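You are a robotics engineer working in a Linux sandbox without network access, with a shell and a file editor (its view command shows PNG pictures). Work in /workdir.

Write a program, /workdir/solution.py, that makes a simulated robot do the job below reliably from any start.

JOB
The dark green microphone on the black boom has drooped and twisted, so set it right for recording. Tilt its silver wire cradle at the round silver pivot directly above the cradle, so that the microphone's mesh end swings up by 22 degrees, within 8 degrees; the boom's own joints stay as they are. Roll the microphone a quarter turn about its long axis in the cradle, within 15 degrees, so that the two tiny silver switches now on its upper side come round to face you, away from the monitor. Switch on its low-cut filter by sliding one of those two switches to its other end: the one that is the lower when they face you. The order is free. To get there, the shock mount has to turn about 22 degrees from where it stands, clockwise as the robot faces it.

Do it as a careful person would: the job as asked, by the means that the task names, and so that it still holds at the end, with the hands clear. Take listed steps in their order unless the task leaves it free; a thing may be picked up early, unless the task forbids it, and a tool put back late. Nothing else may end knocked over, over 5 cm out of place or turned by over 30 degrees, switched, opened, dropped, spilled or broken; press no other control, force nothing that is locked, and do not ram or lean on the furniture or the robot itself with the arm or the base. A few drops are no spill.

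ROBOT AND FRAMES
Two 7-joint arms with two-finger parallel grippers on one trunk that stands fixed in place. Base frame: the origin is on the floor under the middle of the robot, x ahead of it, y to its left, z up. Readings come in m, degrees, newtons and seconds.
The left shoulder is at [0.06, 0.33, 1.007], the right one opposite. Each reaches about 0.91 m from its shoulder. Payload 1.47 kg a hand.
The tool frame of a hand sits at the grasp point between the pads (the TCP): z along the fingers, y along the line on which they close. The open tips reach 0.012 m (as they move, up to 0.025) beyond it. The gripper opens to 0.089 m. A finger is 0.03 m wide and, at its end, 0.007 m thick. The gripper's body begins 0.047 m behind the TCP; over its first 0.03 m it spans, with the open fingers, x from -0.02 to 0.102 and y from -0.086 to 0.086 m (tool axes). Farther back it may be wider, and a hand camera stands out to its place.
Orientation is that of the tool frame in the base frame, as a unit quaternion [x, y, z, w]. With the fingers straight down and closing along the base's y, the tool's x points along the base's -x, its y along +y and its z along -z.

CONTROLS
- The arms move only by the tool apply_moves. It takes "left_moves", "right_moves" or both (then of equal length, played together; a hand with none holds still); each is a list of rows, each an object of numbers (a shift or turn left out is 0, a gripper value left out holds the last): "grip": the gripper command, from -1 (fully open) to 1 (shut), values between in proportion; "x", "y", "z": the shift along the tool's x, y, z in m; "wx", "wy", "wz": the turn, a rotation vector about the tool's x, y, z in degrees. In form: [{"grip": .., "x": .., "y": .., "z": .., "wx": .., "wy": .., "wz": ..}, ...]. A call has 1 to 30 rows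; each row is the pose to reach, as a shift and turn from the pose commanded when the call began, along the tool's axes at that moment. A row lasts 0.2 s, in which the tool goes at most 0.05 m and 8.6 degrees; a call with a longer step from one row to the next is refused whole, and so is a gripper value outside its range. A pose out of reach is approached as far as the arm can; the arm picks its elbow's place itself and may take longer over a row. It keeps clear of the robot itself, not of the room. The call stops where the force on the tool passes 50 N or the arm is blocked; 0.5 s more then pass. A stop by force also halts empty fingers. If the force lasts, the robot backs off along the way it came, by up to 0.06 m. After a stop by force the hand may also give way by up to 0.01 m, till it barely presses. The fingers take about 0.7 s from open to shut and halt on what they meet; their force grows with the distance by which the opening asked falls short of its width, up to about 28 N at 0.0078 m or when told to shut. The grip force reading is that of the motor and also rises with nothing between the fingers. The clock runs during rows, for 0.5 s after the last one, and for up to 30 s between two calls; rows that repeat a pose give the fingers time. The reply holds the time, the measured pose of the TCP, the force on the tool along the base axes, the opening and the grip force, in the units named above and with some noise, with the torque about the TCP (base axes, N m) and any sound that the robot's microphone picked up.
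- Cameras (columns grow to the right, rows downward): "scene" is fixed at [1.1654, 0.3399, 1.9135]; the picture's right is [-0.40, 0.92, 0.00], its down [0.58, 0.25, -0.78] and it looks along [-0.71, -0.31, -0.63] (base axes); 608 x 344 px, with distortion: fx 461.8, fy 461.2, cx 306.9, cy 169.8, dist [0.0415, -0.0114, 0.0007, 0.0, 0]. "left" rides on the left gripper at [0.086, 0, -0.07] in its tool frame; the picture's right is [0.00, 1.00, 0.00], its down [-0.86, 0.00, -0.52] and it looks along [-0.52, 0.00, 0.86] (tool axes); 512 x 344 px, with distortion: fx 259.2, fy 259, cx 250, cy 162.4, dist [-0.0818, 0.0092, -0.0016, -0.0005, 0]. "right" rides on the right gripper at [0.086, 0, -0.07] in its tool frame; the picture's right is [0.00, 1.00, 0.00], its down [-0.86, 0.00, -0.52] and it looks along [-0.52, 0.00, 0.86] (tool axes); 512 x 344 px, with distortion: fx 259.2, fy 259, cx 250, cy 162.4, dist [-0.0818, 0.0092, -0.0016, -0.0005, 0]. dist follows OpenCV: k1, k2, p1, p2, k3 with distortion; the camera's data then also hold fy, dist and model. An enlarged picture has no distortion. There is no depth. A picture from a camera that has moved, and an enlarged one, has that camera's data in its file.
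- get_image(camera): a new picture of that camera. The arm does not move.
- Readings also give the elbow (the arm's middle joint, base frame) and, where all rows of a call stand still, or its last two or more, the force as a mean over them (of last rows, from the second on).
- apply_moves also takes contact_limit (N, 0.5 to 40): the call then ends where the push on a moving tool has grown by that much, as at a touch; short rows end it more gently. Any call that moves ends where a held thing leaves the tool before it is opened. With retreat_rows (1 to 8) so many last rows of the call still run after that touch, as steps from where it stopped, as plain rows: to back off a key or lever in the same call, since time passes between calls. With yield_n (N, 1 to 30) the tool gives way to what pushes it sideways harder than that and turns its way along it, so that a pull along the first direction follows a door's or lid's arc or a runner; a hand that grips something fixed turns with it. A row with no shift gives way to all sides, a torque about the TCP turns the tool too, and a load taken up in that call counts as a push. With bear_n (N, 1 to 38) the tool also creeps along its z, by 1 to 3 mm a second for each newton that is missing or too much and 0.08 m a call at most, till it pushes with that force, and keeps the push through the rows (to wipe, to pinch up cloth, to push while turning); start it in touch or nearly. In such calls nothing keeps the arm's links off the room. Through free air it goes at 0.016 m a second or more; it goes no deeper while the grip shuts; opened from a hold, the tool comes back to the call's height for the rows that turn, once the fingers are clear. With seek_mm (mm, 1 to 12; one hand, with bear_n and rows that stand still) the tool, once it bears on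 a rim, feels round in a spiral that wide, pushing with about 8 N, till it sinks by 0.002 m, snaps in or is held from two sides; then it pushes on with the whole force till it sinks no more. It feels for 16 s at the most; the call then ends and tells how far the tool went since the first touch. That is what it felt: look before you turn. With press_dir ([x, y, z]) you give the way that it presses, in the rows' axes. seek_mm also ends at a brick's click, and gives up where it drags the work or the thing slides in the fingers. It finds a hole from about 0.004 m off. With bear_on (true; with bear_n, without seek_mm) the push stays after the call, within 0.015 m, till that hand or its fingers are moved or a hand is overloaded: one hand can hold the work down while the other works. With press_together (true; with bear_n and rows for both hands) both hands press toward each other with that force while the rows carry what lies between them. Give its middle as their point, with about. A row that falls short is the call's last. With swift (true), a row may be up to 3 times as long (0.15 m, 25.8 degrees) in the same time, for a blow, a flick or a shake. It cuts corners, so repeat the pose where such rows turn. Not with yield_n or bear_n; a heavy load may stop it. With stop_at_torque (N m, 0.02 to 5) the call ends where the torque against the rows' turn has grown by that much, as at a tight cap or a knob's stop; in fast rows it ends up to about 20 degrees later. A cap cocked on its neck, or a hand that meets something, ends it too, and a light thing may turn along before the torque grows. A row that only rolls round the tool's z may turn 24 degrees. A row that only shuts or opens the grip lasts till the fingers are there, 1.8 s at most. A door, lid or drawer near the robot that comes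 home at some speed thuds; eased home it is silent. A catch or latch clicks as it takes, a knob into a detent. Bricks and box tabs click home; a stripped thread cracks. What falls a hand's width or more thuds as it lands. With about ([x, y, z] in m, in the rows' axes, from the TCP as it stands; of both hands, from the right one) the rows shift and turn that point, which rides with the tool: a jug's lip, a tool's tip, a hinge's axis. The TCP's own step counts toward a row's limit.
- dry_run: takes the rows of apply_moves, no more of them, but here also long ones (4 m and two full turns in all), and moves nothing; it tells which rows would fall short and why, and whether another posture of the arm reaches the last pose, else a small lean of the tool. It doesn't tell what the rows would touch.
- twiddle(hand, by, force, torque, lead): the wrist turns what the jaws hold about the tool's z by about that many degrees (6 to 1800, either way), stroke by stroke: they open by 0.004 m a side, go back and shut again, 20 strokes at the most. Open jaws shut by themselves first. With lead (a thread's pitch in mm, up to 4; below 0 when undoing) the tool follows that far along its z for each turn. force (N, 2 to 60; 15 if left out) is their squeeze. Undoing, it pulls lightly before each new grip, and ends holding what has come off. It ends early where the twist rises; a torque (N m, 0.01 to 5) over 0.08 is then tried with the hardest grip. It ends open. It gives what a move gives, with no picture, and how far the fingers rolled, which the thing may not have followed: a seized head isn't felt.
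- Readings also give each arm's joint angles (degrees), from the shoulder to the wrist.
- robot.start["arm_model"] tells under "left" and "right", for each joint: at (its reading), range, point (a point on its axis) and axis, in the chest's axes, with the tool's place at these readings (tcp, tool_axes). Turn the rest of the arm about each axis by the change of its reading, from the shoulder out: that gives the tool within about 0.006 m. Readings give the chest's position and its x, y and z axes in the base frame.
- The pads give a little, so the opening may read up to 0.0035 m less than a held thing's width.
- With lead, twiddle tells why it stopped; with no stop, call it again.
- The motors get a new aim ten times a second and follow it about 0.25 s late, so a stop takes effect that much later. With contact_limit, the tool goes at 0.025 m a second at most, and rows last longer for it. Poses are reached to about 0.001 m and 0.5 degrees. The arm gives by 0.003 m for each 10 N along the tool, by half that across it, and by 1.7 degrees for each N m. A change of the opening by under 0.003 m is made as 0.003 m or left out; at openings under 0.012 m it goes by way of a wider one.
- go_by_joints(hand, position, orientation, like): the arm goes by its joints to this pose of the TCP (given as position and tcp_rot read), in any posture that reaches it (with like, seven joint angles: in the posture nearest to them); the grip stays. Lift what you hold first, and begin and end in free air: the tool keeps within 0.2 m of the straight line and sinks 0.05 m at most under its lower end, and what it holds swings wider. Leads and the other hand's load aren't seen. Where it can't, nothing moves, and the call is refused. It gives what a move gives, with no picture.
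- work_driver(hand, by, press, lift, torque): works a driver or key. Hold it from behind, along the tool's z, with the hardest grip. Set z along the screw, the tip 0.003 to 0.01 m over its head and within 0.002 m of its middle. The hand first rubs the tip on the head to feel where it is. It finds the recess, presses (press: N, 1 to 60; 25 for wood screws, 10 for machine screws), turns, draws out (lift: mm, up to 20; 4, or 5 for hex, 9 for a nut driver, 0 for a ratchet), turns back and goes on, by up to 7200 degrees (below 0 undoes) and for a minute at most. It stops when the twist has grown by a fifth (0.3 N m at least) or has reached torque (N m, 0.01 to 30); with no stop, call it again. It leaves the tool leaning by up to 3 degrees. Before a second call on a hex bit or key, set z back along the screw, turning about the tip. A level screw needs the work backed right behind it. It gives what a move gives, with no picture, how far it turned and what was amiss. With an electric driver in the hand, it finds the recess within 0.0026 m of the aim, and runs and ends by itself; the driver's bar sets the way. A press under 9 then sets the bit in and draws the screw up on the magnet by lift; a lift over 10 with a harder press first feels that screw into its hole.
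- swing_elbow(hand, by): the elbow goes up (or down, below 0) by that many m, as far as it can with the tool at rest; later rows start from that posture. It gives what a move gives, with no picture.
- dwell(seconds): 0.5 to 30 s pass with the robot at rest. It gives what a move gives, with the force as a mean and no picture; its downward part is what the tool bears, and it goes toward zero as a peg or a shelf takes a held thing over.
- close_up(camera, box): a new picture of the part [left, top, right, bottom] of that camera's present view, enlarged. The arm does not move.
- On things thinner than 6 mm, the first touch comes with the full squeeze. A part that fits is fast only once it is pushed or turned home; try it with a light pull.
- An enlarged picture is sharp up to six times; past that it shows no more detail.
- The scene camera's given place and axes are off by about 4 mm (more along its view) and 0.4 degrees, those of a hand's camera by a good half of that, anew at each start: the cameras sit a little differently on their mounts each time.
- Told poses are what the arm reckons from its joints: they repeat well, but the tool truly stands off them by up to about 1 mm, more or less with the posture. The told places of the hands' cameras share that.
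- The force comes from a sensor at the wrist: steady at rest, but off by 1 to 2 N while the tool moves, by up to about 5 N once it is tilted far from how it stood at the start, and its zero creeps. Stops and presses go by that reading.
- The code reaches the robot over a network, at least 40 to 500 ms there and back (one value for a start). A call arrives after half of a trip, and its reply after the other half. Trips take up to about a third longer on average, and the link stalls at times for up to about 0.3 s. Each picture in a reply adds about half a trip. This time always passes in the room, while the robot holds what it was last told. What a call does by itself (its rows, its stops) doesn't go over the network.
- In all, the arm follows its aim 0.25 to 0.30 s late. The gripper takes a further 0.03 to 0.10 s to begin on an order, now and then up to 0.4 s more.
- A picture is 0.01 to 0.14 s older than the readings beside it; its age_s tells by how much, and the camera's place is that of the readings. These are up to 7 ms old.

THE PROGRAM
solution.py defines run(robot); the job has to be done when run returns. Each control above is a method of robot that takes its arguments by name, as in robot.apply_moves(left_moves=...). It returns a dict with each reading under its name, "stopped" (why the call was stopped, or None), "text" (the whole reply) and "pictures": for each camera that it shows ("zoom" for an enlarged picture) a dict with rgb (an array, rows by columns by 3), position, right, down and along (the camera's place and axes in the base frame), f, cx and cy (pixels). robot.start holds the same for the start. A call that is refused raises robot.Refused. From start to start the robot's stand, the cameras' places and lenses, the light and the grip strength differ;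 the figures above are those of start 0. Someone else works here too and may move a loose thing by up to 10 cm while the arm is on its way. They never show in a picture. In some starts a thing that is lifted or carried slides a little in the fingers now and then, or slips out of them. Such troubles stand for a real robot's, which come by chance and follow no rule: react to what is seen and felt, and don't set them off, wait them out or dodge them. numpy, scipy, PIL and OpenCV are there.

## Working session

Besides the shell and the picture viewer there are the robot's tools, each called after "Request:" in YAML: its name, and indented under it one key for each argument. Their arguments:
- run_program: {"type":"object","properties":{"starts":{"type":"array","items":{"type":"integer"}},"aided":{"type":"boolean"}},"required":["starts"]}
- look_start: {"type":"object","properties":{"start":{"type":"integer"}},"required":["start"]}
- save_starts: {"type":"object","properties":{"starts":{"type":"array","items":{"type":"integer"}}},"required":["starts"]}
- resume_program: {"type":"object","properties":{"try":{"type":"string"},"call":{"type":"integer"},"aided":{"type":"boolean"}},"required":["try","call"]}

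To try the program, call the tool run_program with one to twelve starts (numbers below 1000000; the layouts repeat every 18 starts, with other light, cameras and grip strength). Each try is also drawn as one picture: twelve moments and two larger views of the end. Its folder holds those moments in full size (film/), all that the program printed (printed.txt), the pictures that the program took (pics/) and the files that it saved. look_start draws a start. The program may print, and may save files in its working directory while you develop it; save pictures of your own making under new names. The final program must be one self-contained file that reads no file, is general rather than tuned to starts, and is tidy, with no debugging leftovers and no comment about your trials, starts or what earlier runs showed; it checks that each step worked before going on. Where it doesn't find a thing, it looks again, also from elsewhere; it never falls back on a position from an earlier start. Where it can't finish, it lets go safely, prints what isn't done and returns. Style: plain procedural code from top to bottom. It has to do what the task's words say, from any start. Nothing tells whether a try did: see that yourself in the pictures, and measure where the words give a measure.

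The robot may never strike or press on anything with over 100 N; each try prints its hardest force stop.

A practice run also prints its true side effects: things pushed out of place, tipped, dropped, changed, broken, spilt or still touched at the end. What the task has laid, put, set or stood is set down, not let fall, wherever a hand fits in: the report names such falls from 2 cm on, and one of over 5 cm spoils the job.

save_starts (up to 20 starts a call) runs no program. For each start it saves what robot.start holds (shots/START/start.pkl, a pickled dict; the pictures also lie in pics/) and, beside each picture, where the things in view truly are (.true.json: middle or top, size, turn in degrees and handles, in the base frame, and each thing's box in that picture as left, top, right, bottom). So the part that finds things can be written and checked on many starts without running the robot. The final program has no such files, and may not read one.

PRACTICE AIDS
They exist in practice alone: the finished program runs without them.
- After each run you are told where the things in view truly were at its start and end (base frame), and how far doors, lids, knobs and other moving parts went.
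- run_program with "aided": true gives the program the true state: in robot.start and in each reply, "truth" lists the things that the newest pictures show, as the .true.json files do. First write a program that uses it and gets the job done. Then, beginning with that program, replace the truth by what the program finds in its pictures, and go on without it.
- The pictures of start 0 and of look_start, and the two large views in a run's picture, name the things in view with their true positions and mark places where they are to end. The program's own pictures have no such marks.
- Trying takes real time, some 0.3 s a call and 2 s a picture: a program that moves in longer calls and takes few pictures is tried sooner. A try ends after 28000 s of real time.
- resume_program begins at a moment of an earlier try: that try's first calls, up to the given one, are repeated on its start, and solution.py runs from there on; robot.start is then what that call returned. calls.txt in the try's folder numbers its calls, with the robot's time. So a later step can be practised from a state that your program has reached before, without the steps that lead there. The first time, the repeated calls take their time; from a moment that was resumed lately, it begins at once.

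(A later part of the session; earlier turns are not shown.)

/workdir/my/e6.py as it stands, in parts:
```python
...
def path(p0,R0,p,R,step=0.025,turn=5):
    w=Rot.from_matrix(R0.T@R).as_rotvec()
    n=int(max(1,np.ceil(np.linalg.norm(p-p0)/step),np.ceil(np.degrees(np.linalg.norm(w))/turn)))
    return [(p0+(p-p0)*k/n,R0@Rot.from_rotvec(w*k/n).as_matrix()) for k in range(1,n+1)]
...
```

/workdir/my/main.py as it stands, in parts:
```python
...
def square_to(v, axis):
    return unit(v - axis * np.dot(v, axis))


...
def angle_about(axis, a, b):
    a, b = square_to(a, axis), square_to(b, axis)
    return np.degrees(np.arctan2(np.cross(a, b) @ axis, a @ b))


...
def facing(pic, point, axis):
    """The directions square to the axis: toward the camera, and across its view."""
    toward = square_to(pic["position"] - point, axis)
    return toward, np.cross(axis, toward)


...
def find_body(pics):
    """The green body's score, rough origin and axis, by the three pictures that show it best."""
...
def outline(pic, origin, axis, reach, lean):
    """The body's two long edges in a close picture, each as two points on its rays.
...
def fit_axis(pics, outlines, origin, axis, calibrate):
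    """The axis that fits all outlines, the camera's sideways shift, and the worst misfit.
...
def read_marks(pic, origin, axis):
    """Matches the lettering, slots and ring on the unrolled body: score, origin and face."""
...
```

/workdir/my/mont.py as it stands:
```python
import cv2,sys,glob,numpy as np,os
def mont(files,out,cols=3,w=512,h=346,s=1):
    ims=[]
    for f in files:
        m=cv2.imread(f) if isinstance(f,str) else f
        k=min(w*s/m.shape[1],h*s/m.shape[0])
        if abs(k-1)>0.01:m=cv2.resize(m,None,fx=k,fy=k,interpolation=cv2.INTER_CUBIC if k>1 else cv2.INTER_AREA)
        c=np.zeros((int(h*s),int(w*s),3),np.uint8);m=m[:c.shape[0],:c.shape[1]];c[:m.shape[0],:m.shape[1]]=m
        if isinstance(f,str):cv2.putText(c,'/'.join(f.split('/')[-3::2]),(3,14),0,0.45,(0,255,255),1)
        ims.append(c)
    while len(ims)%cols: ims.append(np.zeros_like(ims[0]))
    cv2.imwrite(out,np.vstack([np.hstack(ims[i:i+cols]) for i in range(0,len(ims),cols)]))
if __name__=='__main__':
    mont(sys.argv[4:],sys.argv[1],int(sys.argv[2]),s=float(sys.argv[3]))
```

```bash
cd /workdir && cat solution.py
```

```text
"""Sets the microphone right: rolls it, tilts its cradle up and slides its low-cut switch on.

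The microphone is described by `origin` (on its long axis, level with the switches), `axis`
(toward the mesh), `face` (through the FRONT mark, midway between the switches) and `top`
(fixed to the cradle: where the switches pointed at first). A `turn` is an angle round the
axis, counted from `top` toward the robot. The left hand does the work. It is `flipped` when
its camera is on the cradle's side rather than the mesh's. Lengths in m, angles in degrees.
"""
import cv2
import numpy as np
from scipy import ndimage
from scipy.optimize import least_squares, minimize
from scipy.spatial.transform import Rotation

ROLL, TILT = 90.0, 22.0
STEPS = dict(roll="rolling the microphone", tilt="tilting the cradle",
             switch="switching the low-cut filter on")
ATTEMPTS = 5

# The microphone and its cradle.
RADIUS = 0.023
PLAIN_BODY = np.arange(-0.052, 0.0201, 0.001)   # the straight green stretch, from the origin
GREEN_MIDDLE = -0.028                           # the middle of all that is green
GRIP_PLACE = -0.0305                            # between the cradle's rods and the switches
PIVOT_BACK, PIVOT_OUT, PIVOT_TURN, PIVOT_SKEW = 0.171, 0.0654, 23.0, 0.054
SLOT_TURN, SLOT_LENGTH, SLOT_WIDTH = 24.3, 0.0112, 0.0042
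PIN_RADIUS, PIN_HEIGHT, PIN_TRAVEL = 0.0018, 0.0045, 0.003
MARKS = [  # along, turn, height, width, light (1) or dark (-1), weight
    (0.0177, 0, 0.0028, 30, 1, 2.0),            # FRONT
    (-0.0054, -SLOT_TURN, 0.0023, 22, 1, 1.0),  # the switches' labels
    (-0.0054, SLOT_TURN, 0.0023, 22, 1, 1.0),
    (0, -SLOT_TURN, SLOT_WIDTH, 28, -1, 0.7),   # their slots
    (0, SLOT_TURN, SLOT_WIDTH, 28, -1, 0.7),
    (0.0295, 0, 0.006, 60, -1, 1.0),            # the black ring under the mesh
]

# The robot.
TIP_REACH, TIP_HALF = 0.0232, 0.0062            # the shut fingertips
STAND_OFF, WELL_CLEAR = 0.125, 0.225            # from the microphone's axis
ROLL_GRIP_TURN, TILT_GRIP_TURN, STROKE = 56, 70, 24     # within the left wrist's range
SEARCH_MIDDLE = np.array([0.72, 0.0, 1.2])      # the space in front, above the desk
LOOKOUTS = [  # places for the left and the right camera
    ([0.40, 0.30, 1.28], [0.38, -0.28, 1.33]),
    ([0.36, 0.22, 1.38], [0.36, -0.24, 1.22]),
    ([0.38, 0.36, 1.20], [0.34, -0.32, 1.42]),
]
LEFT_POSTURE = [40, -25, -15, 115, 5, 50, 140]


class Trouble(Exception):
    """A step did not go as it should."""


# ---------------------------------------------------------------- geometry

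def unit(v):
    return np.asarray(v, float) / np.linalg.norm(v)


def square_to(v, axis):
    return unit(v - axis * np.dot(v, axis))


def rot(axis, degrees):
    return Rotation.from_rotvec(unit(axis) * np.radians(degrees)).as_matrix()


def rotation_vector(R):
    return np.degrees(Rotation.from_matrix(R).as_rotvec())


def frame(z, x):
    z = unit(z)
    x = square_to(x, z)
    return np.c_[x, np.cross(z, x), z]


def angle_about(axis, a, b):
    a, b = square_to(a, axis), square_to(b, axis)
    return np.degrees(np.arctan2(np.cross(a, b) @ axis, a @ b))


def outward(mic, turn):
    return rot(mic["axis"], -turn) @ mic["top"]


def pivot_of(mic):
    """A point of the cradle's pivot, and the axis about which the mesh end swings up."""
    point = mic["origin"] - PIVOT_BACK * mic["axis"] + PIVOT_OUT * outward(mic, PIVOT_TURN)
    return point, unit(PIVOT_SKEW * mic["axis"] - outward(mic, PIVOT_TURN + 90))


def relate(origin, axis, face, first):
    """The microphone at this pose, with how far it has rolled and tilted since `first`."""
    hinge = pivot_of(first)[1]
    tilt = angle_about(hinge, first["axis"], axis)
    top = square_to(rot(hinge, tilt) @ first["top"], axis)
    return dict(origin=origin, axis=axis, face=face, top=top, tilt=tilt,
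                roll=angle_about(-axis, top, face))


def tool_pose(mic, turn, along, away, flipped=False):
    """The pose whose fingers point at the microphone's axis from that side."""
    out = outward(mic, turn)
    return (mic["origin"] + along * mic["axis"] + away * out,
            frame(-out, -mic["axis"] if flipped else mic["axis"]))


# ---------------------------------------------------------------- pictures

def project(pic, points):
    c = (points - pic["position"]) @ np.c_[pic["right"], pic["down"], pic["along"]]
    depth = np.maximum(c[..., 2], 1e-3)
    x, y = c[..., 0] / depth, c[..., 1] / depth
    if "dist" in pic:
        k1, k2, p1, p2, k3 = pic["dist"]
        r2 = np.minimum(x * x + y * y, 2.5)
        gain = 1 + r2 * (k1 + r2 * (k2 + r2 * k3))
        x, y = (x * gain + 2 * p1 * x * y + p2 * (r2 + 2 * x * x),
                y * gain + 2 * p2 * x * y + p1 * (r2 + 2 * y * y))
    return np.stack([x * pic["f"] + pic["cx"], y * pic.get("fy", pic["f"]) + pic["cy"]], -1)


def sample(image, places, outside=0.0):
    if image.ndim == 3:
        return np.stack([sample(image[..., k], places, outside) for k in range(3)], -1)
    return ndimage.map_coordinates(image, [places[..., 1], places[..., 0]], order=1, cval=outside)


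def blur(image, sigma):
    return cv2.GaussianBlur(image.astype(np.float32), (0, 0), sigma)


def ramp(value, zero, one):
    return np.clip((value - zero) / (one - zero), 0, 1)


def greenness(pic):
    """From 0 to 1: how much each pixel looks like the body's smooth, dull green."""
    r, g, b = np.moveaxis(np.log(blur(pic["rgb"], 1.0) + 4), -1, 0)
    roughness = blur(abs(g - blur(g, 1.5)), 1.0)
    return (ramp(g - r, 0.03, 0.10) * ramp(g - r, 0.5, 0.36)
            * ramp(b - g, -0.26, -0.16) * ramp(b - g, 0.26, 0.14)
            * ramp(np.exp(g), 22, 34) * ramp(np.exp(g), 215, 165) * ramp(roughness, 0.12, 0.04))


def lightness(pic):
    return np.log(blur(pic["rgb"][..., 1], 0.7) + 6)


def facing(pic, point, axis):
    """The directions square to the axis: toward the camera, and across its view."""
    toward = square_to(pic["position"] - point, axis)
    return toward, np.cross(axis, toward)


def body_score(pic, green, middle, axis):
    """How well a body placed here covers the green of this picture, and no more than it."""
    toward, across = facing(pic, middle, axis)
    angles = np.radians(np.linspace(-50, 50, 5))[:, None]
    arc = np.cos(angles) * toward + np.sin(angles) * across
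    spine = middle + np.linspace(-0.045, 0.045, 13)[:, None, None] * axis
    inside = spine + RADIUS * arc
    beside = spine + np.array([-0.031, -0.027, 0.027, 0.031])[:, None] * across
    beyond = np.array([middle + s * axis + r * arc for s, r in
                       ((0.054, RADIUS), (0.06, RADIUS), (-0.062, 0.014), (-0.07, 0.014))])
    shares = [sample(green, project(pic, points)).mean() for points in (inside, beside, beyond)]
    return shares[0] - 0.6 * shares[1] - 0.3 * shares[2]


def find_body(pics):
    """The green body's score, rough origin and axis, by the three pictures that show it best."""
    greens = [blur(greenness(pic), 1.0) for pic in pics]
    grid = np.moveaxis(np.mgrid[0.5:1.0:0.01, -0.45:0.45:0.01, 0.9:1.6:0.01], 0, -1)
    votes = [sample(blur(green, 2.8), project(pic, grid)) for pic, green in zip(pics, greens)]
    votes = ndimage.gaussian_filter(np.sqrt(np.sort(votes, 0)[-3:] + 0.01).prod(0), 1.2)
    peaks = votes == ndimage.maximum_filter(votes, 5)
    places = grid[peaks][np.argsort(-votes[peaks])[:6]]
    ways = [0.05 * np.array([np.cos(a) * np.cos(e), np.sin(a) * np.cos(e), -np.sin(e)])
            for e in np.radians([10, 35, 60, 80]) for a in np.radians(np.arange(0, 360, 30))]

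    def cost(v):
        scores = [body_score(pic, green, v[:3], unit(v[3:])) for pic, green in zip(pics, greens)]
        return -np.mean(sorted(scores)[-3:])

    def improve(guess):
        simplex = guess + 0.01 * np.r_[np.zeros((1, 6)), np.eye(6)]
        v = minimize(cost, guess, method="Nelder-Mead",
                     options=dict(initial_simplex=simplex, maxfev=250)).x
        return np.r_[v[:3], 0.05 * unit(v[3:])]

    guesses = [guess for place in places
               for guess in sorted((np.r_[place, way] for way in ways), key=cost)[:4]]
    for keep in (6, 3, 1):
        guesses = sorted(map(improve, guesses), key=cost)[:keep]
    best = guesses[0]
    axis = unit(best[3:]) * (1 if best[5] < 0 else -1)      # the mesh end hangs lower
    return -cost(best), best[:3] - GREEN_MIDDLE * axis, axis


def outline(pic, origin, axis, reach, lean):
    """The body's two long edges in a close picture, each as two points on its rays.

    They are sought within `reach` of where they are expected, at slopes of up to `lean`.
    """
    toward, across = facing(pic, origin, axis)
    half = RADIUS / np.sqrt(1 - (RADIUS / ((pic["position"] - origin) @ toward)) ** 2)
    middle, along = origin + PLAIN_BODY.mean() * axis, PLAIN_BODY - PLAIN_BODY.mean()
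    step = 0.0002
    offsets, slopes = np.arange(-0.05, 0.05, step), np.arange(-lean, lean + 1e-6, 0.004)
    places = project(pic, middle + along[:, None, None] * axis + offsets[:, None] * across)
    strip = np.sqrt(sample(blur(pic["rgb"], 0.8), places, np.nan) + 8)
    grey = strip.mean(-1, keepdims=True)
    strip = np.concatenate([grey, 2.5 * (strip - grey)], -1)
    sideways, lengthways = (np.linalg.norm(ndimage.gaussian_filter(strip, (1, 1.5, 0), order), axis=-1)
                            for order in ((0, 1, 0), (1, 0, 0)))
    edge = np.nan_to_num(np.maximum(sideways * 0.001 / step - lengthways, 0))

    columns = np.arange(len(offsets)) + slopes[:, None, None] * along[:, None] / step
    lines = np.stack(np.broadcast_arrays(columns, np.arange(len(along))[:, None]), -1)
    strength = sample(edge / (edge + 0.7), lines).mean(1)
    green = np.cumsum(sample(sample(greenness(pic), places) - 0.4, lines).mean(1), 1) * step / RADIUS
    peaks = strength == ndimage.maximum_filter(strength, 5)
    sides = [sorted(map(tuple, np.argwhere(peaks & (abs(offsets - side * half) < reach))),
                    key=lambda peak: -strength[peak])[:25] for side in (-1, 1)]
    if not all(sides):
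        raise Trouble("the microphone's outline is not to be seen")

    def score(pair):
        a, b = pair
        return (strength[a] + strength[b] + 0.4 * (green[b] - green[a])
                - 0.1 * ((offsets[b[1]] - offsets[a[1]] - 2 * half) / 0.003) ** 2
                - 0.1 * ((slopes[b[0]] - slopes[a[0]]) / 0.04) ** 2)

    edges = []
    for i, j in max(((a, b) for a in sides[0] for b in sides[1]), key=score):
        rows, cols = slice(max(i - 3, 0), i + 4), slice(j - 3, j + 4)
        weight = np.maximum(strength[rows, cols] - 0.9 * strength[i, j], 0) + 1e-9
        offset = np.average(offsets[cols], weights=weight.sum(0))
        slope = np.average(slopes[rows], weights=weight.sum(1))
        edges.append([middle + s * axis + (offset + slope * s) * across for s in along[[0, -1]]])
    return np.array(edges)


def fit_axis(pics, outlines, origin, axis, calibrate):
    """The axis that fits all outlines, the camera's sideways shift, and the worst misfit.

    The shift shows only between flipped and unflipped pictures, so it is 0 unless `calibrate`.
    """
    a, b = facing(pics[0], origin, axis)
    planes = []
    for pic, edges in zip(pics, outlines):
        for p, q in edges:
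            normal = unit(np.cross(p - pic["position"], q - pic["position"]))
            planes.append((pic, normal * np.sign(normal @ (edges.mean((0, 1)) - p))))

    def line(v):
        return origin + v[0] * a + v[1] * b, unit(axis + (v[2] * a + v[3] * b) / 0.04)

    def misfits(v):
        point, way = line(v)
        gaps = [(point + s * way - pic["position"] - calibrate * v[4] * pic["right"]) @ normal
                for pic, normal in planes for s in PLAIN_BODY[[0, -1]]]
        return 1000 * np.r_[np.array(gaps) - RADIUS - v[5], 0.1 * v[4], 0.3 * v[5]]

    fit = least_squares(misfits, np.zeros(6), x_scale=0.001)
    return (*line(fit.x), fit.x[4], abs(fit.fun).max() / 1000)


def box_mean(image, size, rim=None):
    """The mean in a box round each pixel, less the mean in a rim round that box."""
    size = np.round(size).astype(int) | 1
    inner = ndimage.uniform_filter(image, size, mode="constant")
    if rim is None:
        return inner
    wide = size + 2 * np.array(rim)
    outer = ndimage.uniform_filter(image, wide, mode="constant")
    return inner - (outer * wide.prod() - inner * size.prod()) / (wide.prod() - size.prod())


def read_marks(pic, origin, axis):
    """Matches the lettering, slots and ring on the unrolled body: score, origin and face."""
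    toward, across = facing(pic, origin, axis)
    step = np.array([0.00025, 0.75])
    along, turns = np.arange(-0.04, 0.06, step[0]), np.arange(-110, 110.1, step[1])
    arc = np.cos(np.radians(turns))[:, None] * toward + np.sin(np.radians(turns))[:, None] * across
    places = project(pic, origin + along[:, None, None] * axis + RADIUS * arc)
    skin = sample(lightness(pic), places, np.nan)
    seen = np.isfinite(skin) * ramp(abs(turns), 68, 55)
    skin = np.nan_to_num(skin, nan=np.nanmedian(skin))
    skin -= ndimage.median_filter(skin, (121, 1))
    shades = {1: ramp(skin, 0, 0.7) * seen, -1: ramp(skin, 0, -0.3) * seen}
    match = np.zeros_like(skin)
    for s, turn, height, width, shade, weight in MARKS:
        mark = box_mean(shades[shade], (height, width) / step, (8, 6) if height < 0.005 else None)
        match += weight * ndimage.shift(mark, (-s, -turn) / step, order=1)
    match = ndimage.gaussian_filter(match, 1.5)
    i, j = np.unravel_index(match.argmax(), match.shape)
    return match[i, j], origin + along[i] * axis, arc[j]


def read_pin(pic, mic):
    """How far the low-cut pin stands from its slot's middle, counted toward the other switch."""
    out = outward(mic, mic["roll"] + SLOT_TURN)
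    step = 0.0001
    span = np.arange(-0.014, 0.014, step)
    up = np.cross(mic["axis"], out)
    plane = mic["origin"] + span[:, None, None] * mic["axis"] + span[:, None] * up
    light = lightness(pic)
    low, high = (sample(light, project(pic, plane + (RADIUS + height) * out), np.median(light))
                 for height in (0, PIN_HEIGHT))
    low, high = (layer - np.median(layer, 0) for layer in (low, high))
    slot = box_mean(ramp(low, -0.05, -0.3), (SLOT_WIDTH / step, SLOT_LENGTH / step), (6, 6))
    row, middle = np.unravel_index(slot.argmax(), slot.shape)
    radii = np.hypot(*np.mgrid[-28:29, -28:29]) * step
    disc, rim = radii < PIN_RADIUS, (radii >= PIN_RADIUS) & (radii < 1.5 * PIN_RADIUS)
    pin = cv2.filter2D(ramp(high, 0, 0.8), -1, disc / disc.sum() - rim / rim.sum())
    pin *= (abs(span - span[row]) < 0.0012)[:, None] * (abs(span - span[middle]) < SLOT_LENGTH / 2)
    place = np.unravel_index(pin.argmax(), pin.shape)[1]
    if slot.max() < 0.3 or pin.max() < 0.2:
        raise Trouble("the low-cut switch is not to be seen")
    return span[place] - span[middle]


# ---------------------------------------------------------------- the arms

def measured_pose(reply, side="left"):
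    return (np.array(reply[side + "_position"], float),
            Rotation.from_quat(reply[side + "_tcp_rot"]).as_matrix())


def camera_mount(start, side):
    """A hand camera's place and axes (right, down, along) in its tool frame."""
    p, R = measured_pose(start, side)
    pic = start["pictures"][side]
    return R.T @ (pic["position"] - p), R.T @ np.c_[pic["right"], pic["down"], pic["along"]]


def lookout_pose(start, side, place, up):
    offset, axes = camera_mount(start, side)
    R = frame(SEARCH_MIDDLE - place, np.array(up)) @ frame(axes[:, 2], -axes[:, 1]).T
    return place - R @ offset, R


def swing_to(robot, side, pose, like=None):
    """Takes an arm to the pose by its joints, through free air."""
    posture = {} if like is None else {"like": [float(angle) for angle in like]}
    reply = robot.go_by_joints(hand=side, position=pose[0].tolist(),
                               orientation=Rotation.from_matrix(pose[1]).as_quat().tolist(), **posture)
    if reply["stopped"]:
        raise Trouble("the %s arm was stopped (%s)" % (side, reply["stopped"]))
    return reply


def follow(robot, hand, poses, grip=None):
    """Takes the left hand through the poses and checks that it arrives."""
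    for k in range(0, len(poses), 30):
        p0, R0 = hand["pose"]
        rows = [dict(zip(("x", "y", "z", "wx", "wy", "wz"),
                         np.r_[R0.T @ (p - p0), rotation_vector(R0.T @ R)].tolist()))
                for p, R in poses[k:k + 30]]
        if grip is not None:
            rows[0]["grip"] = grip
        reply = hand["reply"] = robot.apply_moves(left_moves=rows)
        p, R = hand["pose"] = poses[k:k + 30][-1]
        reached = measured_pose(reply)
        short = (np.linalg.norm(reached[0] - p) > 0.006
                 or np.linalg.norm(rotation_vector(R.T @ reached[1])) > 4)
        if reply["stopped"] or short:
            hand["pose"] = reached
            raise Trouble("the hand stopped short (%s)" % (reply["stopped"] or "out of reach"))
    return reply


def move(robot, hand, pose, step=0.025):
    """Takes the left hand straight to the pose."""
    (p0, R0), (p, R) = hand["pose"], pose
    turn = Rotation.from_matrix(R0.T @ R).as_rotvec()
    count = int(max(np.linalg.norm(p - p0) / step, np.degrees(np.linalg.norm(turn)) / 6)) + 1
    poses = [(p0 + (p - p0) * share, R0 @ Rotation.from_rotvec(turn * share).as_matrix())
             for share in np.linspace(0, 1, count + 1)[1:]]
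    return follow(robot, hand, poses + [pose])


def set_grip(robot, hand, grip):
    return follow(robot, hand, [hand["pose"]], grip)


def stand_off(robot, hand, mic, turn, flipped=False):
    """Brings the hand to face the body from that side, clear of it."""
    p, R = tool_pose(mic, turn, 0.02 if flipped else -0.02, STAND_OFF, flipped)
    hand["near"] = mic["origin"]
    if hand["pose"][1][:, 0] @ R[:, 0] < 0:
        # Flip the way in which the wrist has room, and come back the same way.
        move(robot, hand, (p, R @ rot([0, 0, 1], -90 if flipped else 90)))
    move(robot, hand, (p, R))


def close_up(robot, hand, points):
    """An enlarged picture from the left camera that holds all the points."""
    p, R = measured_pose(hand["reply"])
    offset, axes = camera_mount(robot.start, "left")
    camera = dict(robot.start["pictures"]["left"], position=p + R @ offset,
                  **dict(zip(("right", "down", "along"), (R @ axes).T)))
    places = project(camera, np.array(points))
    size = camera["rgb"].shape[1::-1]
    box = np.r_[np.clip(places.min(0), 0, size), np.clip(places.max(0), 0, size)]
    pic = dict(robot.close_up(camera="left", box=[int(edge) for edge in box])["pictures"]["zoom"])
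    pic["position"] = pic["position"] + hand["camera_shift"] * pic["right"]
    return pic


def back_off(robot, hand, distance):
    """Draws the hand back along its fingers, till it is that far from the microphone."""
    p, R = hand["pose"]
    missing = distance - (hand["near"] - p) @ R[:, 2]
    if missing > 0:
        move(robot, hand, (p - missing * R[:, 2], R))


def withdraw(robot, hand):
    """Lets go and gets clear. Shut fingers open last, as they may be beside the switches."""
    if hand["near"] is None:
        return
    if hand["reply"]["left_width"] > 0.02:
        set_grip(robot, hand, -1)
    back_off(robot, hand, WELL_CLEAR)
    set_grip(robot, hand, -1)
    hand["near"] = None


# ---------------------------------------------------------------- the job

def locate(robot, hand, lookouts):
    """Finds the microphone roughly, adding views from the hands' cameras till it is plain."""
    start = robot.start
    pics = [robot.get_image(camera="scene")["pictures"]["scene"]]
    for left, right in lookouts:
        pose = lookout_pose(start, "left", left, [0, 0.4, -1])
        hand["reply"], hand["pose"] = swing_to(robot, "left", pose, LEFT_POSTURE), pose
        pics.append(robot.get_image(camera="left")["pictures"]["left"])
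        swing_to(robot, "right", lookout_pose(start, "right", right, [0, 0, -1]))
        pics.append(robot.get_image(camera="right")["pictures"]["right"])
        swing_to(robot, "right", measured_pose(start, "right"), start["right_joint angles"])
        score, origin, axis = find_body(pics)
        if score > 0.56:
            return origin, axis
    raise Trouble("the green microphone is not to be seen")


def survey(robot, hand, mic, views):
    """Measures the origin, axis and face from close pictures, taken at each (turn, flipped)."""
    origin, axis = mic["origin"], mic["axis"]
    pics = []
    for turn, flipped in views:
        stand_off(robot, hand, mic, turn, flipped)
        R = hand["pose"][1]
        corners = [origin + s * axis + y * R[:, 1] - z * R[:, 2]
                   for s in (-0.07, 0.045) for y in (-0.04, 0.04) for z in (0, RADIUS)]
        pics.append(close_up(robot, hand, corners))

    calibrate = len({flipped for _, flipped in views}) > 1
    camera_shift = hand["camera_shift"]
    for reach, lean in ((0.016, 0.22), (0.006, 0.06)):
        outlines = [outline(pic, origin, axis, reach, lean) for pic in pics]
        origin, axis, shift, misfit = fit_axis(pics, outlines, origin, axis, calibrate)
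        camera_shift += shift
        for pic in pics:
            pic["position"] = pic["position"] + shift * pic["right"]
        matches = [read_marks(pic, origin, axis) for pic in pics]
        marks = [(place, face) for score, place, face in matches if score > 2.4]
        if not marks:
            raise Trouble("the switches are not to be seen")
        origin, face = np.mean(marks, 0)
    if misfit > 0.0012:
        raise Trouble("the pictures of the microphone disagree")
    hand["camera_shift"] = camera_shift
    return origin, axis, unit(face)


def views_for(mic):
    """From where to survey. Once it is tilted, the hand flips to reach round to the switches."""
    if mic["tilt"] > TILT / 2:
        return [(TILT_GRIP_TURN, True), (ROLL + SLOT_TURN, True)]
    return [(ROLL_GRIP_TURN - STROKE / 2, False), (ROLL_GRIP_TURN + STROKE / 2, False)]


def take_hold(robot, hand, mic, turn):
    move(robot, hand, tool_pose(mic, turn, GRIP_PLACE, 0))
    if abs(set_grip(robot, hand, 1)["left_width"] - 2 * RADIUS) > 0.006:
        raise Trouble("the fingers did not close on the microphone's body")


def roll(robot, hand, mic, by):
    """Rolls the microphone in short strokes, taking a new grip for each."""
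    strokes = int(abs(by) / STROKE) + 1
    begin, end = ROLL_GRIP_TURN - by / strokes / 2, ROLL_GRIP_TURN + by / strokes / 2
    stand_off(robot, hand, mic, begin)
    for _ in range(strokes):
        take_hold(robot, hand, mic, begin)
        turns = np.r_[np.linspace(begin, end, 9)[1:], end]
        follow(robot, hand, [tool_pose(mic, turn, GRIP_PLACE, 0) for turn in turns])
        set_grip(robot, hand, -1)
    back_off(robot, hand, STAND_OFF)
    return dict(mic, face=rot(mic["axis"], -by) @ mic["face"], roll=mic["roll"] + by)


def tilt(robot, hand, mic, by):
    """Carries the microphone round the cradle's pivot.

    The wrist's turn leads the arc a little, so that the pivot gives way and the boom does not,
    and the arc is a little longer than asked, for what the arm gives.
    """
    point, hinge = pivot_of(mic)
    stand_off(robot, hand, mic, TILT_GRIP_TURN)
    take_hold(robot, hand, mic, TILT_GRIP_TURN)
    p, R = hand["pose"]
    sweep, lead = by + np.copysign(1.3, by), np.copysign(1.5, by)
    arc = [(point + rot(hinge, sweep * k / 12) @ (p - point),
            rot(hinge, sweep * k / 12 + lead * min(k, 2)) @ R) for k in range(1, 13)]
    follow(robot, hand, arc + arc[-1:])
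    move(robot, hand, (arc[-1][0], rot(hinge, sweep) @ R))
    set_grip(robot, hand, -1)
    back_off(robot, hand, STAND_OFF)
    swing = rot(hinge, by)
    return dict(mic, origin=point + swing @ (mic["origin"] - point), tilt=mic["tilt"] + by,
                **{name: swing @ mic[name] for name in ("axis", "face", "top")})


def switch_is_on(robot, hand, mic):
    """Looks squarely at the low-cut switch, and leaves the hand standing before it."""
    turn = mic["roll"] + SLOT_TURN
    stand_off(robot, hand, mic, turn, True)
    middle, R = mic["origin"] + RADIUS * outward(mic, turn), hand["pose"][1]
    corners = [middle + 0.016 * (i * R[:, 0] + j * R[:, 1]) for i in (-1, 1) for j in (-1, 1)]
    return read_pin(close_up(robot, hand, corners), mic) > PIN_TRAVEL - 0.00035


def slide_switch(robot, hand, mic, clearance):
    """Pushes the lower switch up its slot with the shut fingertips, till it clicks."""
    turn = mic["roll"] + SLOT_TURN
    touch, R = tool_pose(mic, turn, 0, RADIUS + TIP_REACH, True)
    up = np.cross(mic["axis"], outward(mic, turn))

    def tips_at(pin, height):
        """The pose with the tips against a pin at that place, that high above the body."""
        return touch + (pin - PIN_RADIUS - TIP_HALF) * up - height * R[:, 2], R

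    set_grip(robot, hand, 1)
    move(robot, hand, tips_at(-PIN_TRAVEL - 0.005, 0.018))
    move(robot, hand, tips_at(-PIN_TRAVEL - 0.005, clearance), step=0.006)
    for pin in PIN_TRAVEL + np.arange(-0.001, 0.003, 0.0012):
        if "click" in move(robot, hand, tips_at(pin, clearance), step=0.0025)["text"]:
            break
    move(robot, hand, tips_at(pin - 0.003, 0.012), step=0.006)
    move(robot, hand, tips_at(pin - 0.003, 0.06))
    set_grip(robot, hand, -1)


def set_right(robot, hand, job, lookouts):
    """Measures, does the first step that is still open, and so on till none is left."""
    origin, axis = locate(robot, hand, lookouts)
    if job["first"] is None:
        rough = dict(origin=origin, axis=axis, top=square_to([0, 0, 1], axis))
        origin, axis, face = survey(robot, hand, rough, [(35, False), (12, True), (12, False)])
        job["first"] = dict(origin=origin, axis=axis, face=face, top=face)
    mic = relate(origin, axis, job["first"]["face"], job["first"])

    done, clearance = job["done"], 0.0012
    for _ in range(12):
        mic = relate(*survey(robot, hand, mic, views_for(mic)), job["first"])
        done["roll"] = abs(ROLL - mic["roll"]) < 7
        done["tilt"] = abs(TILT - mic["tilt"]) < 3.5
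        if not done["roll"]:
            mic = roll(robot, hand, mic, ROLL - mic["roll"])
        elif not done["tilt"]:
            mic = tilt(robot, hand, mic, TILT - mic["tilt"])
        elif not switch_is_on(robot, hand, mic):
            slide_switch(robot, hand, mic, clearance)
            clearance = max(clearance - 0.001, -0.001)      # a further push goes deeper
        else:
            done["switch"] = True
            print("Rolled by %.0f and tilted by %.0f degrees; the low-cut filter is on."
                  % (mic["roll"], mic["tilt"]))
            return
    raise Trouble("the microphone does not follow the hand")


def run(robot):
    job = dict(first=None, done=dict.fromkeys(STEPS, False))
    hand = dict(reply=robot.start, pose=measured_pose(robot.start), camera_shift=0.0, near=None)
    for attempt in range(ATTEMPTS):
        try:
            set_right(robot, hand, job, np.roll(LOOKOUTS, -attempt, axis=0))
        except (Trouble, robot.Refused, ValueError) as trouble:
            print("Trouble:", trouble)
        try:
            withdraw(robot, hand)
        except (Trouble, robot.Refused) as trouble:
            print("Trouble in drawing back:", trouble)
        if all(job["done"].values()):
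            return
    print("Not done:", "; ".join(STEPS[step] for step in STEPS if not job["done"][step]))
```

```bash
cd /workdir && P=runs/017_start112/pics && python3 my/mont.py /tmp/m112.png 3 0.8 $P/001_scene.png $P/004_left.png $P/007_right.png $P/012_zoom.png $P/016_zoom.png $P/020_zoom.png $P/034_zoom.png $P/038_zoom.png $P/042_zoom.png && ls runs/017_start112
```

```text
calls.txt
film
film.png
pics
printed.txt
solution.py
```

View /tmp/m112.png

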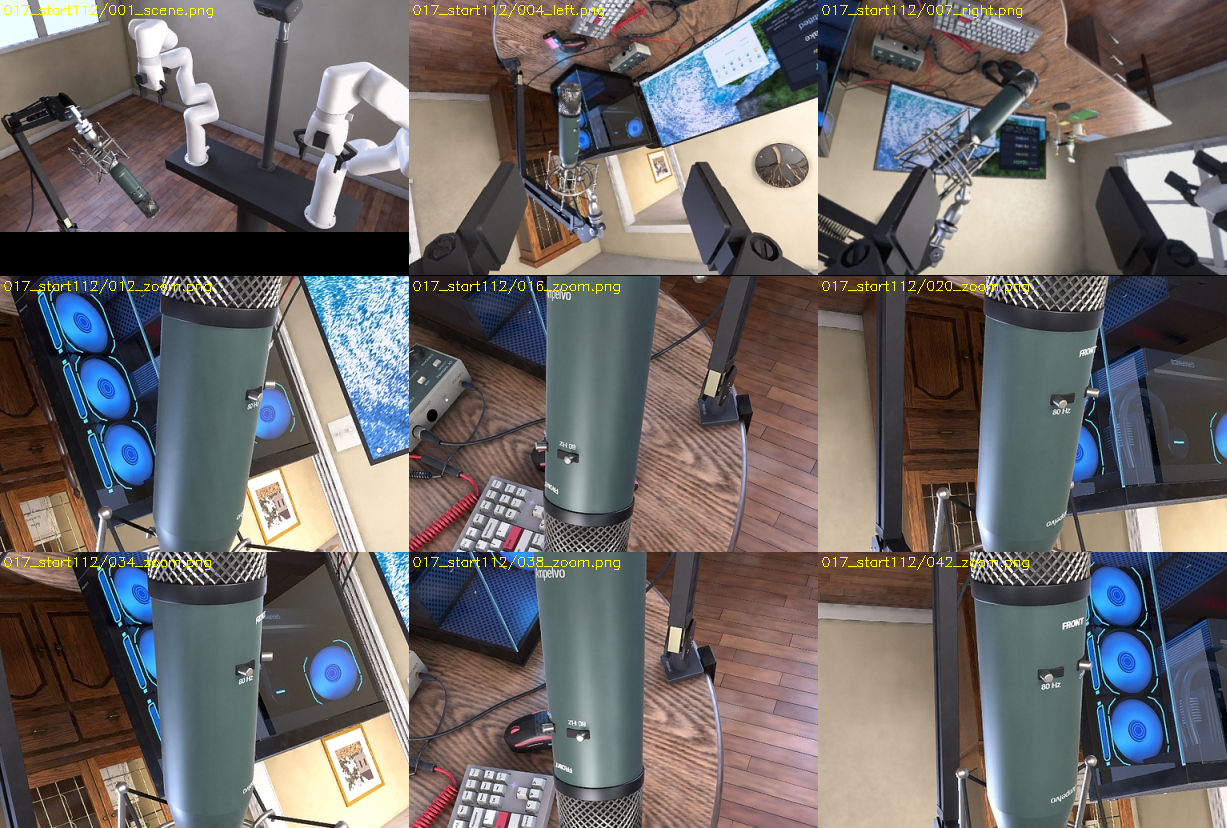

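```bash
cd /workdir && cat my/t8.py | head -60; cat my/dev.py; cat runs/017_start112/pics/012_zoom.json; ls runs | tail -30; ls shots | head -80 | tr '\n' ' '
```

```text
import sys,time;sys.path.insert(0,'my')
import main;from main import *;from t7 import sets;from data import load
np.set_printoptions(precision=2,suppress=True,linewidth=170)
A=list(sets())+[(str(k),[L[0][1]['scene'],L[2][1]['left'],L[1][1]['right']],L[0][2]['microphone']) for k,L in load().items()]
def variant(lo,hi,smooth):
    def greenness(pic):
        r,g,b=np.moveaxis(np.log(blur(pic["rgb"],1.0)+4),-1,0)
        out=(ramp(g-r,lo,hi)*ramp(g-r,0.5,0.36)*ramp(b-g,-0.26,-0.16)*ramp(b-g,0.26,0.14)*ramp(np.exp(g),22,34)*ramp(np.exp(g),215,165))
        if smooth: out=out*ramp(blur(abs(g-blur(g,1.5)),1.0),0.12,0.04)
        return out
    return greenness
for v in eval(sys.argv[1]):
    main.greenness=variant(*v);R=[];t=time.time()
    for n,pics,T in A:
        Q=np.array(T['pivot']);m=unit(T['axis']);sc,o,a=main.find_body(pics);e=o-Q-0.0885*m
        R.append((sc,abs(e@m)*1000,np.linalg.norm(e-m*(e@m))*1000,np.degrees(np.arccos(min(1,a@m)))))
    R=np.array(R);print(v,'score min/mean',R[:,0].min().round(2),R[:,0].mean().round(2),'max',R[:,1:].max(0),'mean',R[:,1:].mean(0),[A[i][0] for i in R[:,1:].argmax(0)],round((time.time()-t)/len(A),1))

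# ======== dev instrumentation
import pickle
np.set_printoptions(precision=1,suppress=True,linewidth=200)
LOG=[];TR={}
class Proxy:
    def __init__(s,r): s.r=r;s.start=r.start;s.Refused=r.Refused
    def __getattr__(s,n):
        f=getattr(s.r,n)
        def g(**k):
            x=f(**k)
            for t in x.get('truth',[]): TR[t['name']]=t
            if x.get('pictures'): LOG.append((n,x['pictures'],dict(TR),{a:b for a,b in x.items() if a.startswith('left_')}))
            return x
        return g
def now(): return ' '.join('%s=%g'%(k[:3]+k[-2:],t['now']*(1000 if 'switch' in k else 1)) for k,t in TR.items() if 'now' in t and k[:4]!='back')
def wrap(name,after):
    f=globals()[name]
    def g(*a,**k):
        r=f(*a,**k);after(a,r);return r
    globals()[name]=g
def a_survey(a,r):
    s=''
    if 'microphone' in TR:
        T=TR['microphone'];m=unit(T['axis']);e=r[0]-np.array(T['pivot'])-0.0885*m;R=a[1]['pose'][1]
        s='err(tool) %s'%(R.T@e*1000)
    print('survey',s,'shift %.1f'%(a[1]['camera_shift']*1000),'J',np.round(a[1]['reply']['left_joint angles']).astype(int),now())
wrap('survey',a_survey)
wrap('relate',lambda a,r:print('   roll %.1f tilt %.1f'%(r['roll'],r['tilt'])))
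wrap('read_pin',lambda a,r:(LOG.append(('pin',a[0],a[1],dict(TR))),print('   pin %.2f'%(r*1000))))
MIS=[]
wrap('fit_axis',lambda a,r:MIS.append(r[3]*1000))
def a_move(a,r):
    if r['left_width']<0.01 and 'low cut switch' in TR: print('     mv',TR['low cut switch']['now']*1000,'click' in r['text'],end=';')
wrap('move',a_move)
J7=[]
wrap('follow',lambda a,r:J7.append(r['left_joint angles'][6]))
_run=run
def run(robot):
    try: _run(Proxy(robot))
    finally:
        print('misfit',np.array(MIS),'J7',min(J7),max(J7));pickle.dump(LOG,open('log.pkl','wb'))
{"position": [0.5031, 0.0432, 1.2117], "right": [0.5835, 0.7384, 0.3379], "down": [-0.212, -0.2632, 0.9411], "along": [0.784, -0.6208, 0.003], "f": 581.8, "cx": 254.7, "cy": 276.1, "age_s": 0.045}011_start14
011_start15
011_start16
011_start2
011_start4
011_start5
011_start6
011_start7
011_start8
012_start0
012_start1
012_start2
015_start21
015_start22
015_start29
016_start24
016_start25
016_start26
017_start100
017_start101
017_start102
017_start103
017_start104
017_start105
017_start108
017_start109
017_start111
017_start112
017_start114
017_start117
0 1 10 11 12 13 14 15 16 17 2 20 21 22 23 24 25 26 27 28 29 3 30 31 32 33 34 35 36 37 38 39 4 40 41 42 43 44 45 46 47 48 49 5 50 51 52 53 54 55 56 57 58 59 6 7 8 9 
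```

```bash
cd /workdir && cat > my/t9.py <<'EOF'
import sys,glob,json;sys.path.insert(0,'my')
from main import *
from PIL import Image
np.set_printoptions(precision=2,suppress=True,linewidth=170)
def load(f):
    d=json.load(open(f[:-4]+'.json'));d={k:(np.array(v,float) if isinstance(v,list) else v) for k,v in d.items()}
    d['rgb']=np.array(Image.open(f).convert('RGB'));return d
for run in sorted(glob.glob(sys.argv[1])):
    F=sorted(glob.glob(run+'/pics/*.png'));F=[f for f in F if '000_' not in f]
    first=next(i for i,f in enumerate(F) if 'zoom' in f)
    sc,origin,axis=find_body([load(f) for f in F[:first]])
    a0=axis;top=square_to([0,0,1],axis)
    pics=[load(f) for f in F[first:first+3]]
    out=[]
    for reach,lean in ((0.016,0.22),(0.006,0.06)):
        ol=[outline(p,origin,axis,reach,lean) for p in pics]
        origin,axis,shift,mis=fit_axis(pics,ol,origin,axis,True)
        for p in pics: p['position']=p['position']+shift*p['right']
        M=[read_marks(p,origin,axis) for p in pics]
        marks=[(pl,fa) for s,pl,fa in M if s>2.4] or [max(M,key=lambda m:m[0])[1:]]
        origin,face=np.mean(marks,0)
    print(run[-3:],'sc %.2f'%sc,'axerr %.1f'%np.degrees(np.arccos(a0@axis)),'face turn %.1f'%angle_about(-axis,[0,0,1],face),'scores',np.array([m[0] for m in M]),'off',np.array([angle_about(-axis,face,facing(p,origin,axis)[0]) for p in pics]),'each',np.array([angle_about(-axis,face,m[2]) for m in M]))
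EOF
python3 my/t9.py 'runs/017_*'
```

```text
100 sc 0.75 axerr 2.5 face turn -32.2 scores [1.68 2.47 2.81] off [69.64 46.41 46.34] each [48.39  0.41 -0.41]
101 sc 0.67 axerr 3.0 face turn -33.9 scores [1.76 2.52 2.87] off [72.05 47.23 49.27] each [49.3  -0.27  0.27]
102 sc 0.74 axerr 3.2 face turn -33.7 scores [1.74 2.69 2.82] off [73.21 47.93 49.32] each [48.96 -0.32  0.32]
103 sc 0.73 axerr 5.1 face turn -33.4 scores [1.75 2.72 2.79] off [72.67 48.12 49.13] each [49.92 -0.13  0.13]
104 sc 0.68 axerr 3.4 face turn -33.4 scores [1.78 2.76 2.82] off [72.54 47.94 48.56] each [49.04  0.44 -0.44]
105 sc 0.70 axerr 3.2 face turn -33.1 scores [1.64 2.46 2.61] off [73.3  47.37 49.88] each [49.8  -0.13  0.13]
108 sc 0.71 axerr 3.9 face turn -34.2 scores [1.83 2.76 3.22] off [63.45 44.14 40.36] each [47.45  0.39 -0.39]
109 sc 0.68 axerr 7.1 face turn -32.1 scores [2.09 2.33 3.39] off [57.58 35.99 31.75] each [-0.42 -1.01  0.  ]
111 sc 0.72 axerr 2.8 face turn -33.1 scores [1.69 2.37 2.9 ] off [68.   43.48 43.75] each [48.25  0.48  0.  ]
112 sc 0.72 axerr 5.7 face turn -33.3 scores [1.56 2.07 2.08] off [77.24 53.29 55.  ] each [49.99  0.54  0.  ]
114 sc 0.66 axerr 1.5 face turn -32.6 scores [1.78 2.64 3.13] off [67.11 42.93 43.07] each [48.86 -0.07  0.07]
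117 sc 0.71 axerr 4.6 face turn -33.3 scores [1.69 2.35 3.04] off [66.39 41.72 42.25] each [47.39  0.22  0.  ]
```

```bash
cd /workdir && ls -la my && for f in my/kin*.py; do echo "== $f"; cat $f; done 2>/dev/null | head -120; python3 - <<'EOF'
import pickle
s=pickle.load(open('/workdir/shots/0/start.pkl','rb'))
m=s['arm_model']['left']
print(type(m)); 
try:
    for j in m['joints']: print(j)
except Exception as e: print(m)
EOF
```

```text
total 9068
drwxr-xr-x 2 agent agent    4096 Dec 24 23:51 .
drwxr-xr-x 7 agent agent    4096 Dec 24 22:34 ..
-rw-r--r-- 1 agent agent 3160607 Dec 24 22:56 a.png
-rw-r--r-- 1 agent agent    2292 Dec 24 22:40 base.py
-rw-r--r-- 1 agent agent     254 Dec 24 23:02 data.py
-rw-r--r-- 1 agent agent    1766 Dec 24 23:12 dev.py
-rw-r--r-- 1 agent agent    1040 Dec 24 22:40 e1.py
-rw-r--r-- 1 agent agent    1552 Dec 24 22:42 e2.py
-rw-r--r-- 1 agent agent    1516 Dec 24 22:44 e3.py
-rw-r--r-- 1 agent agent    1429 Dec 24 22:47 e4.py
-rw-r--r-- 1 agent agent    1116 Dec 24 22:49 e5.py
-rw-r--r-- 1 agent agent    4188 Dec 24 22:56 e6.py
-rw-r--r-- 1 agent agent     830 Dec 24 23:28 fault1.py
-rw-r--r-- 1 agent agent     470 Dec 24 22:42 ik2.py
-rw-r--r-- 1 agent agent     714 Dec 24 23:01 ik3.py
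-rw-r--r-- 1 agent agent    1390 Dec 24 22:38 ikstudy.py
-rw-r--r-- 1 agent agent    1195 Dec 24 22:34 kin.py
-rw-r--r-- 1 agent agent 2200892 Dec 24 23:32 m0.png
-rw-r--r-- 1 agent agent 3772364 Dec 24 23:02 m1.png
-rw-r--r-- 1 agent agent   27471 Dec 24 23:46 main.py
-rw-r--r-- 1 agent agent     801 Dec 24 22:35 mont.py
-rw-r--r-- 1 agent agent     859 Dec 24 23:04 t1.py
-rw-r--r-- 1 agent agent    1005 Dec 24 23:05 t2.py
-rw-r--r-- 1 agent agent    1405 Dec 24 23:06 t3.py
-rw-r--r-- 1 agent agent     974 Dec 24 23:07 t4.py
-rw-r--r-- 1 agent agent    1341 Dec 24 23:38 t5.py
-rw-r--r-- 1 agent agent    1095 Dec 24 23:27 t6.py
-rw-r--r-- 1 agent agent     975 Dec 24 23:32 t7.py
-rw-r--r-- 1 agent agent    1160 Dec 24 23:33 t8.py
-rw-r--r-- 1 agent agent    1390 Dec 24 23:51 t9.py
-rw-r--r-- 1 agent agent    7291 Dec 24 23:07 v0.py
== my/kin.py
import numpy as np, pickle
from scipy.spatial.transform import Rotation as Rot
from scipy.optimize import least_squares
S=pickle.load(open('/workdir/shots/0/start.pkl','rb'))
CH=np.array([0,0,1.007])
def unit(v): v=np.asarray(v,float); return v/np.linalg.norm(v)
def fk(hand,q,full=False):
    M=S['arm_model'][hand]
    R=np.eye(3);t=np.zeros(3);pts=[]
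    for i in range(7):
        p=np.array(M['point'][i]);a=unit(M['axis'][i])
        pts.append(R@p+t+CH)
        Ri=Rot.from_rotvec(a*np.radians(q[i]-M['at'][i])).as_matrix()
        t=t+R@(p-Ri@p);R=R@Ri
    P=R@np.array(M['tcp'])+t+CH
    T=R@np.array(M['tool_axes']).T
    return (P,T,pts) if full else (P,T)
def ik(hand,p,R,q0,w=1e-4):
    M=S['arm_model'][hand];rg=np.array(M['range'])
    q0=np.clip(q0,rg[:,0]+1,rg[:,1]-1)
    def f(q):
        P,T=fk(hand,q)
        return np.r_[(P-p),0.3*Rot.from_matrix(T@R.T).as_rotvec(),w*np.radians(q-q0)*10]
    r=least_squares(f,q0,bounds=(rg[:,0],rg[:,1]),x_scale=50)
    return r.x,np.linalg.norm(r.fun[:6])
def frame(z,x):
    z=unit(z);x=np.asarray(x,float);x=unit(x-z*(x@z));return np.c_[x,np.cross(z,x),z]
def rot(ax,deg): return Rot.from_rotvec(unit(ax)*np.radians(deg)).as_matrix()
<class 'dict'>
{'at': [87.13, -51.27, -32.63, 96.93, -31.0, 125.07, -133.73], 'range': [[-175.0, 175.0], [-116.0, 118.0], [-175.0, 175.0], [-3.0, 181.0], [-175.0, 175.0], [-95.0, 178.0], [-175.0, 175.0]], 'point': [[0.06, 0.33, 0.0], [0.06, 0.33, 0.0], [0.0485, 0.5583, 0.1833], [0.0782, 0.5321, 0.2178], [0.2742, 0.3854, 0.4696], [0.2742, 0.3854, 0.4696], [0.327, 0.3304, 0.3728]], 'axis': [[0.0, 0.0, -1.0], [0.9987, 0.0502, 0.0], [0.0391, -0.7791, -0.6257], [0.8241, 0.3792, -0.4207], [-0.5656, 0.5896, -0.5766], [0.7216, 0.6924, 0.0001], [-0.0018, 0.0017, 1.0]], 'slides': [False, False, False, False, False, False, False], 'tcp': [0.3273, 0.3301, 0.223], 'tool_axes': [[-1.0, -0.0015, -0.0018], [-0.0015, 1.0, -0.0017], [0.0018, -0.0017, -1.0]]}
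```

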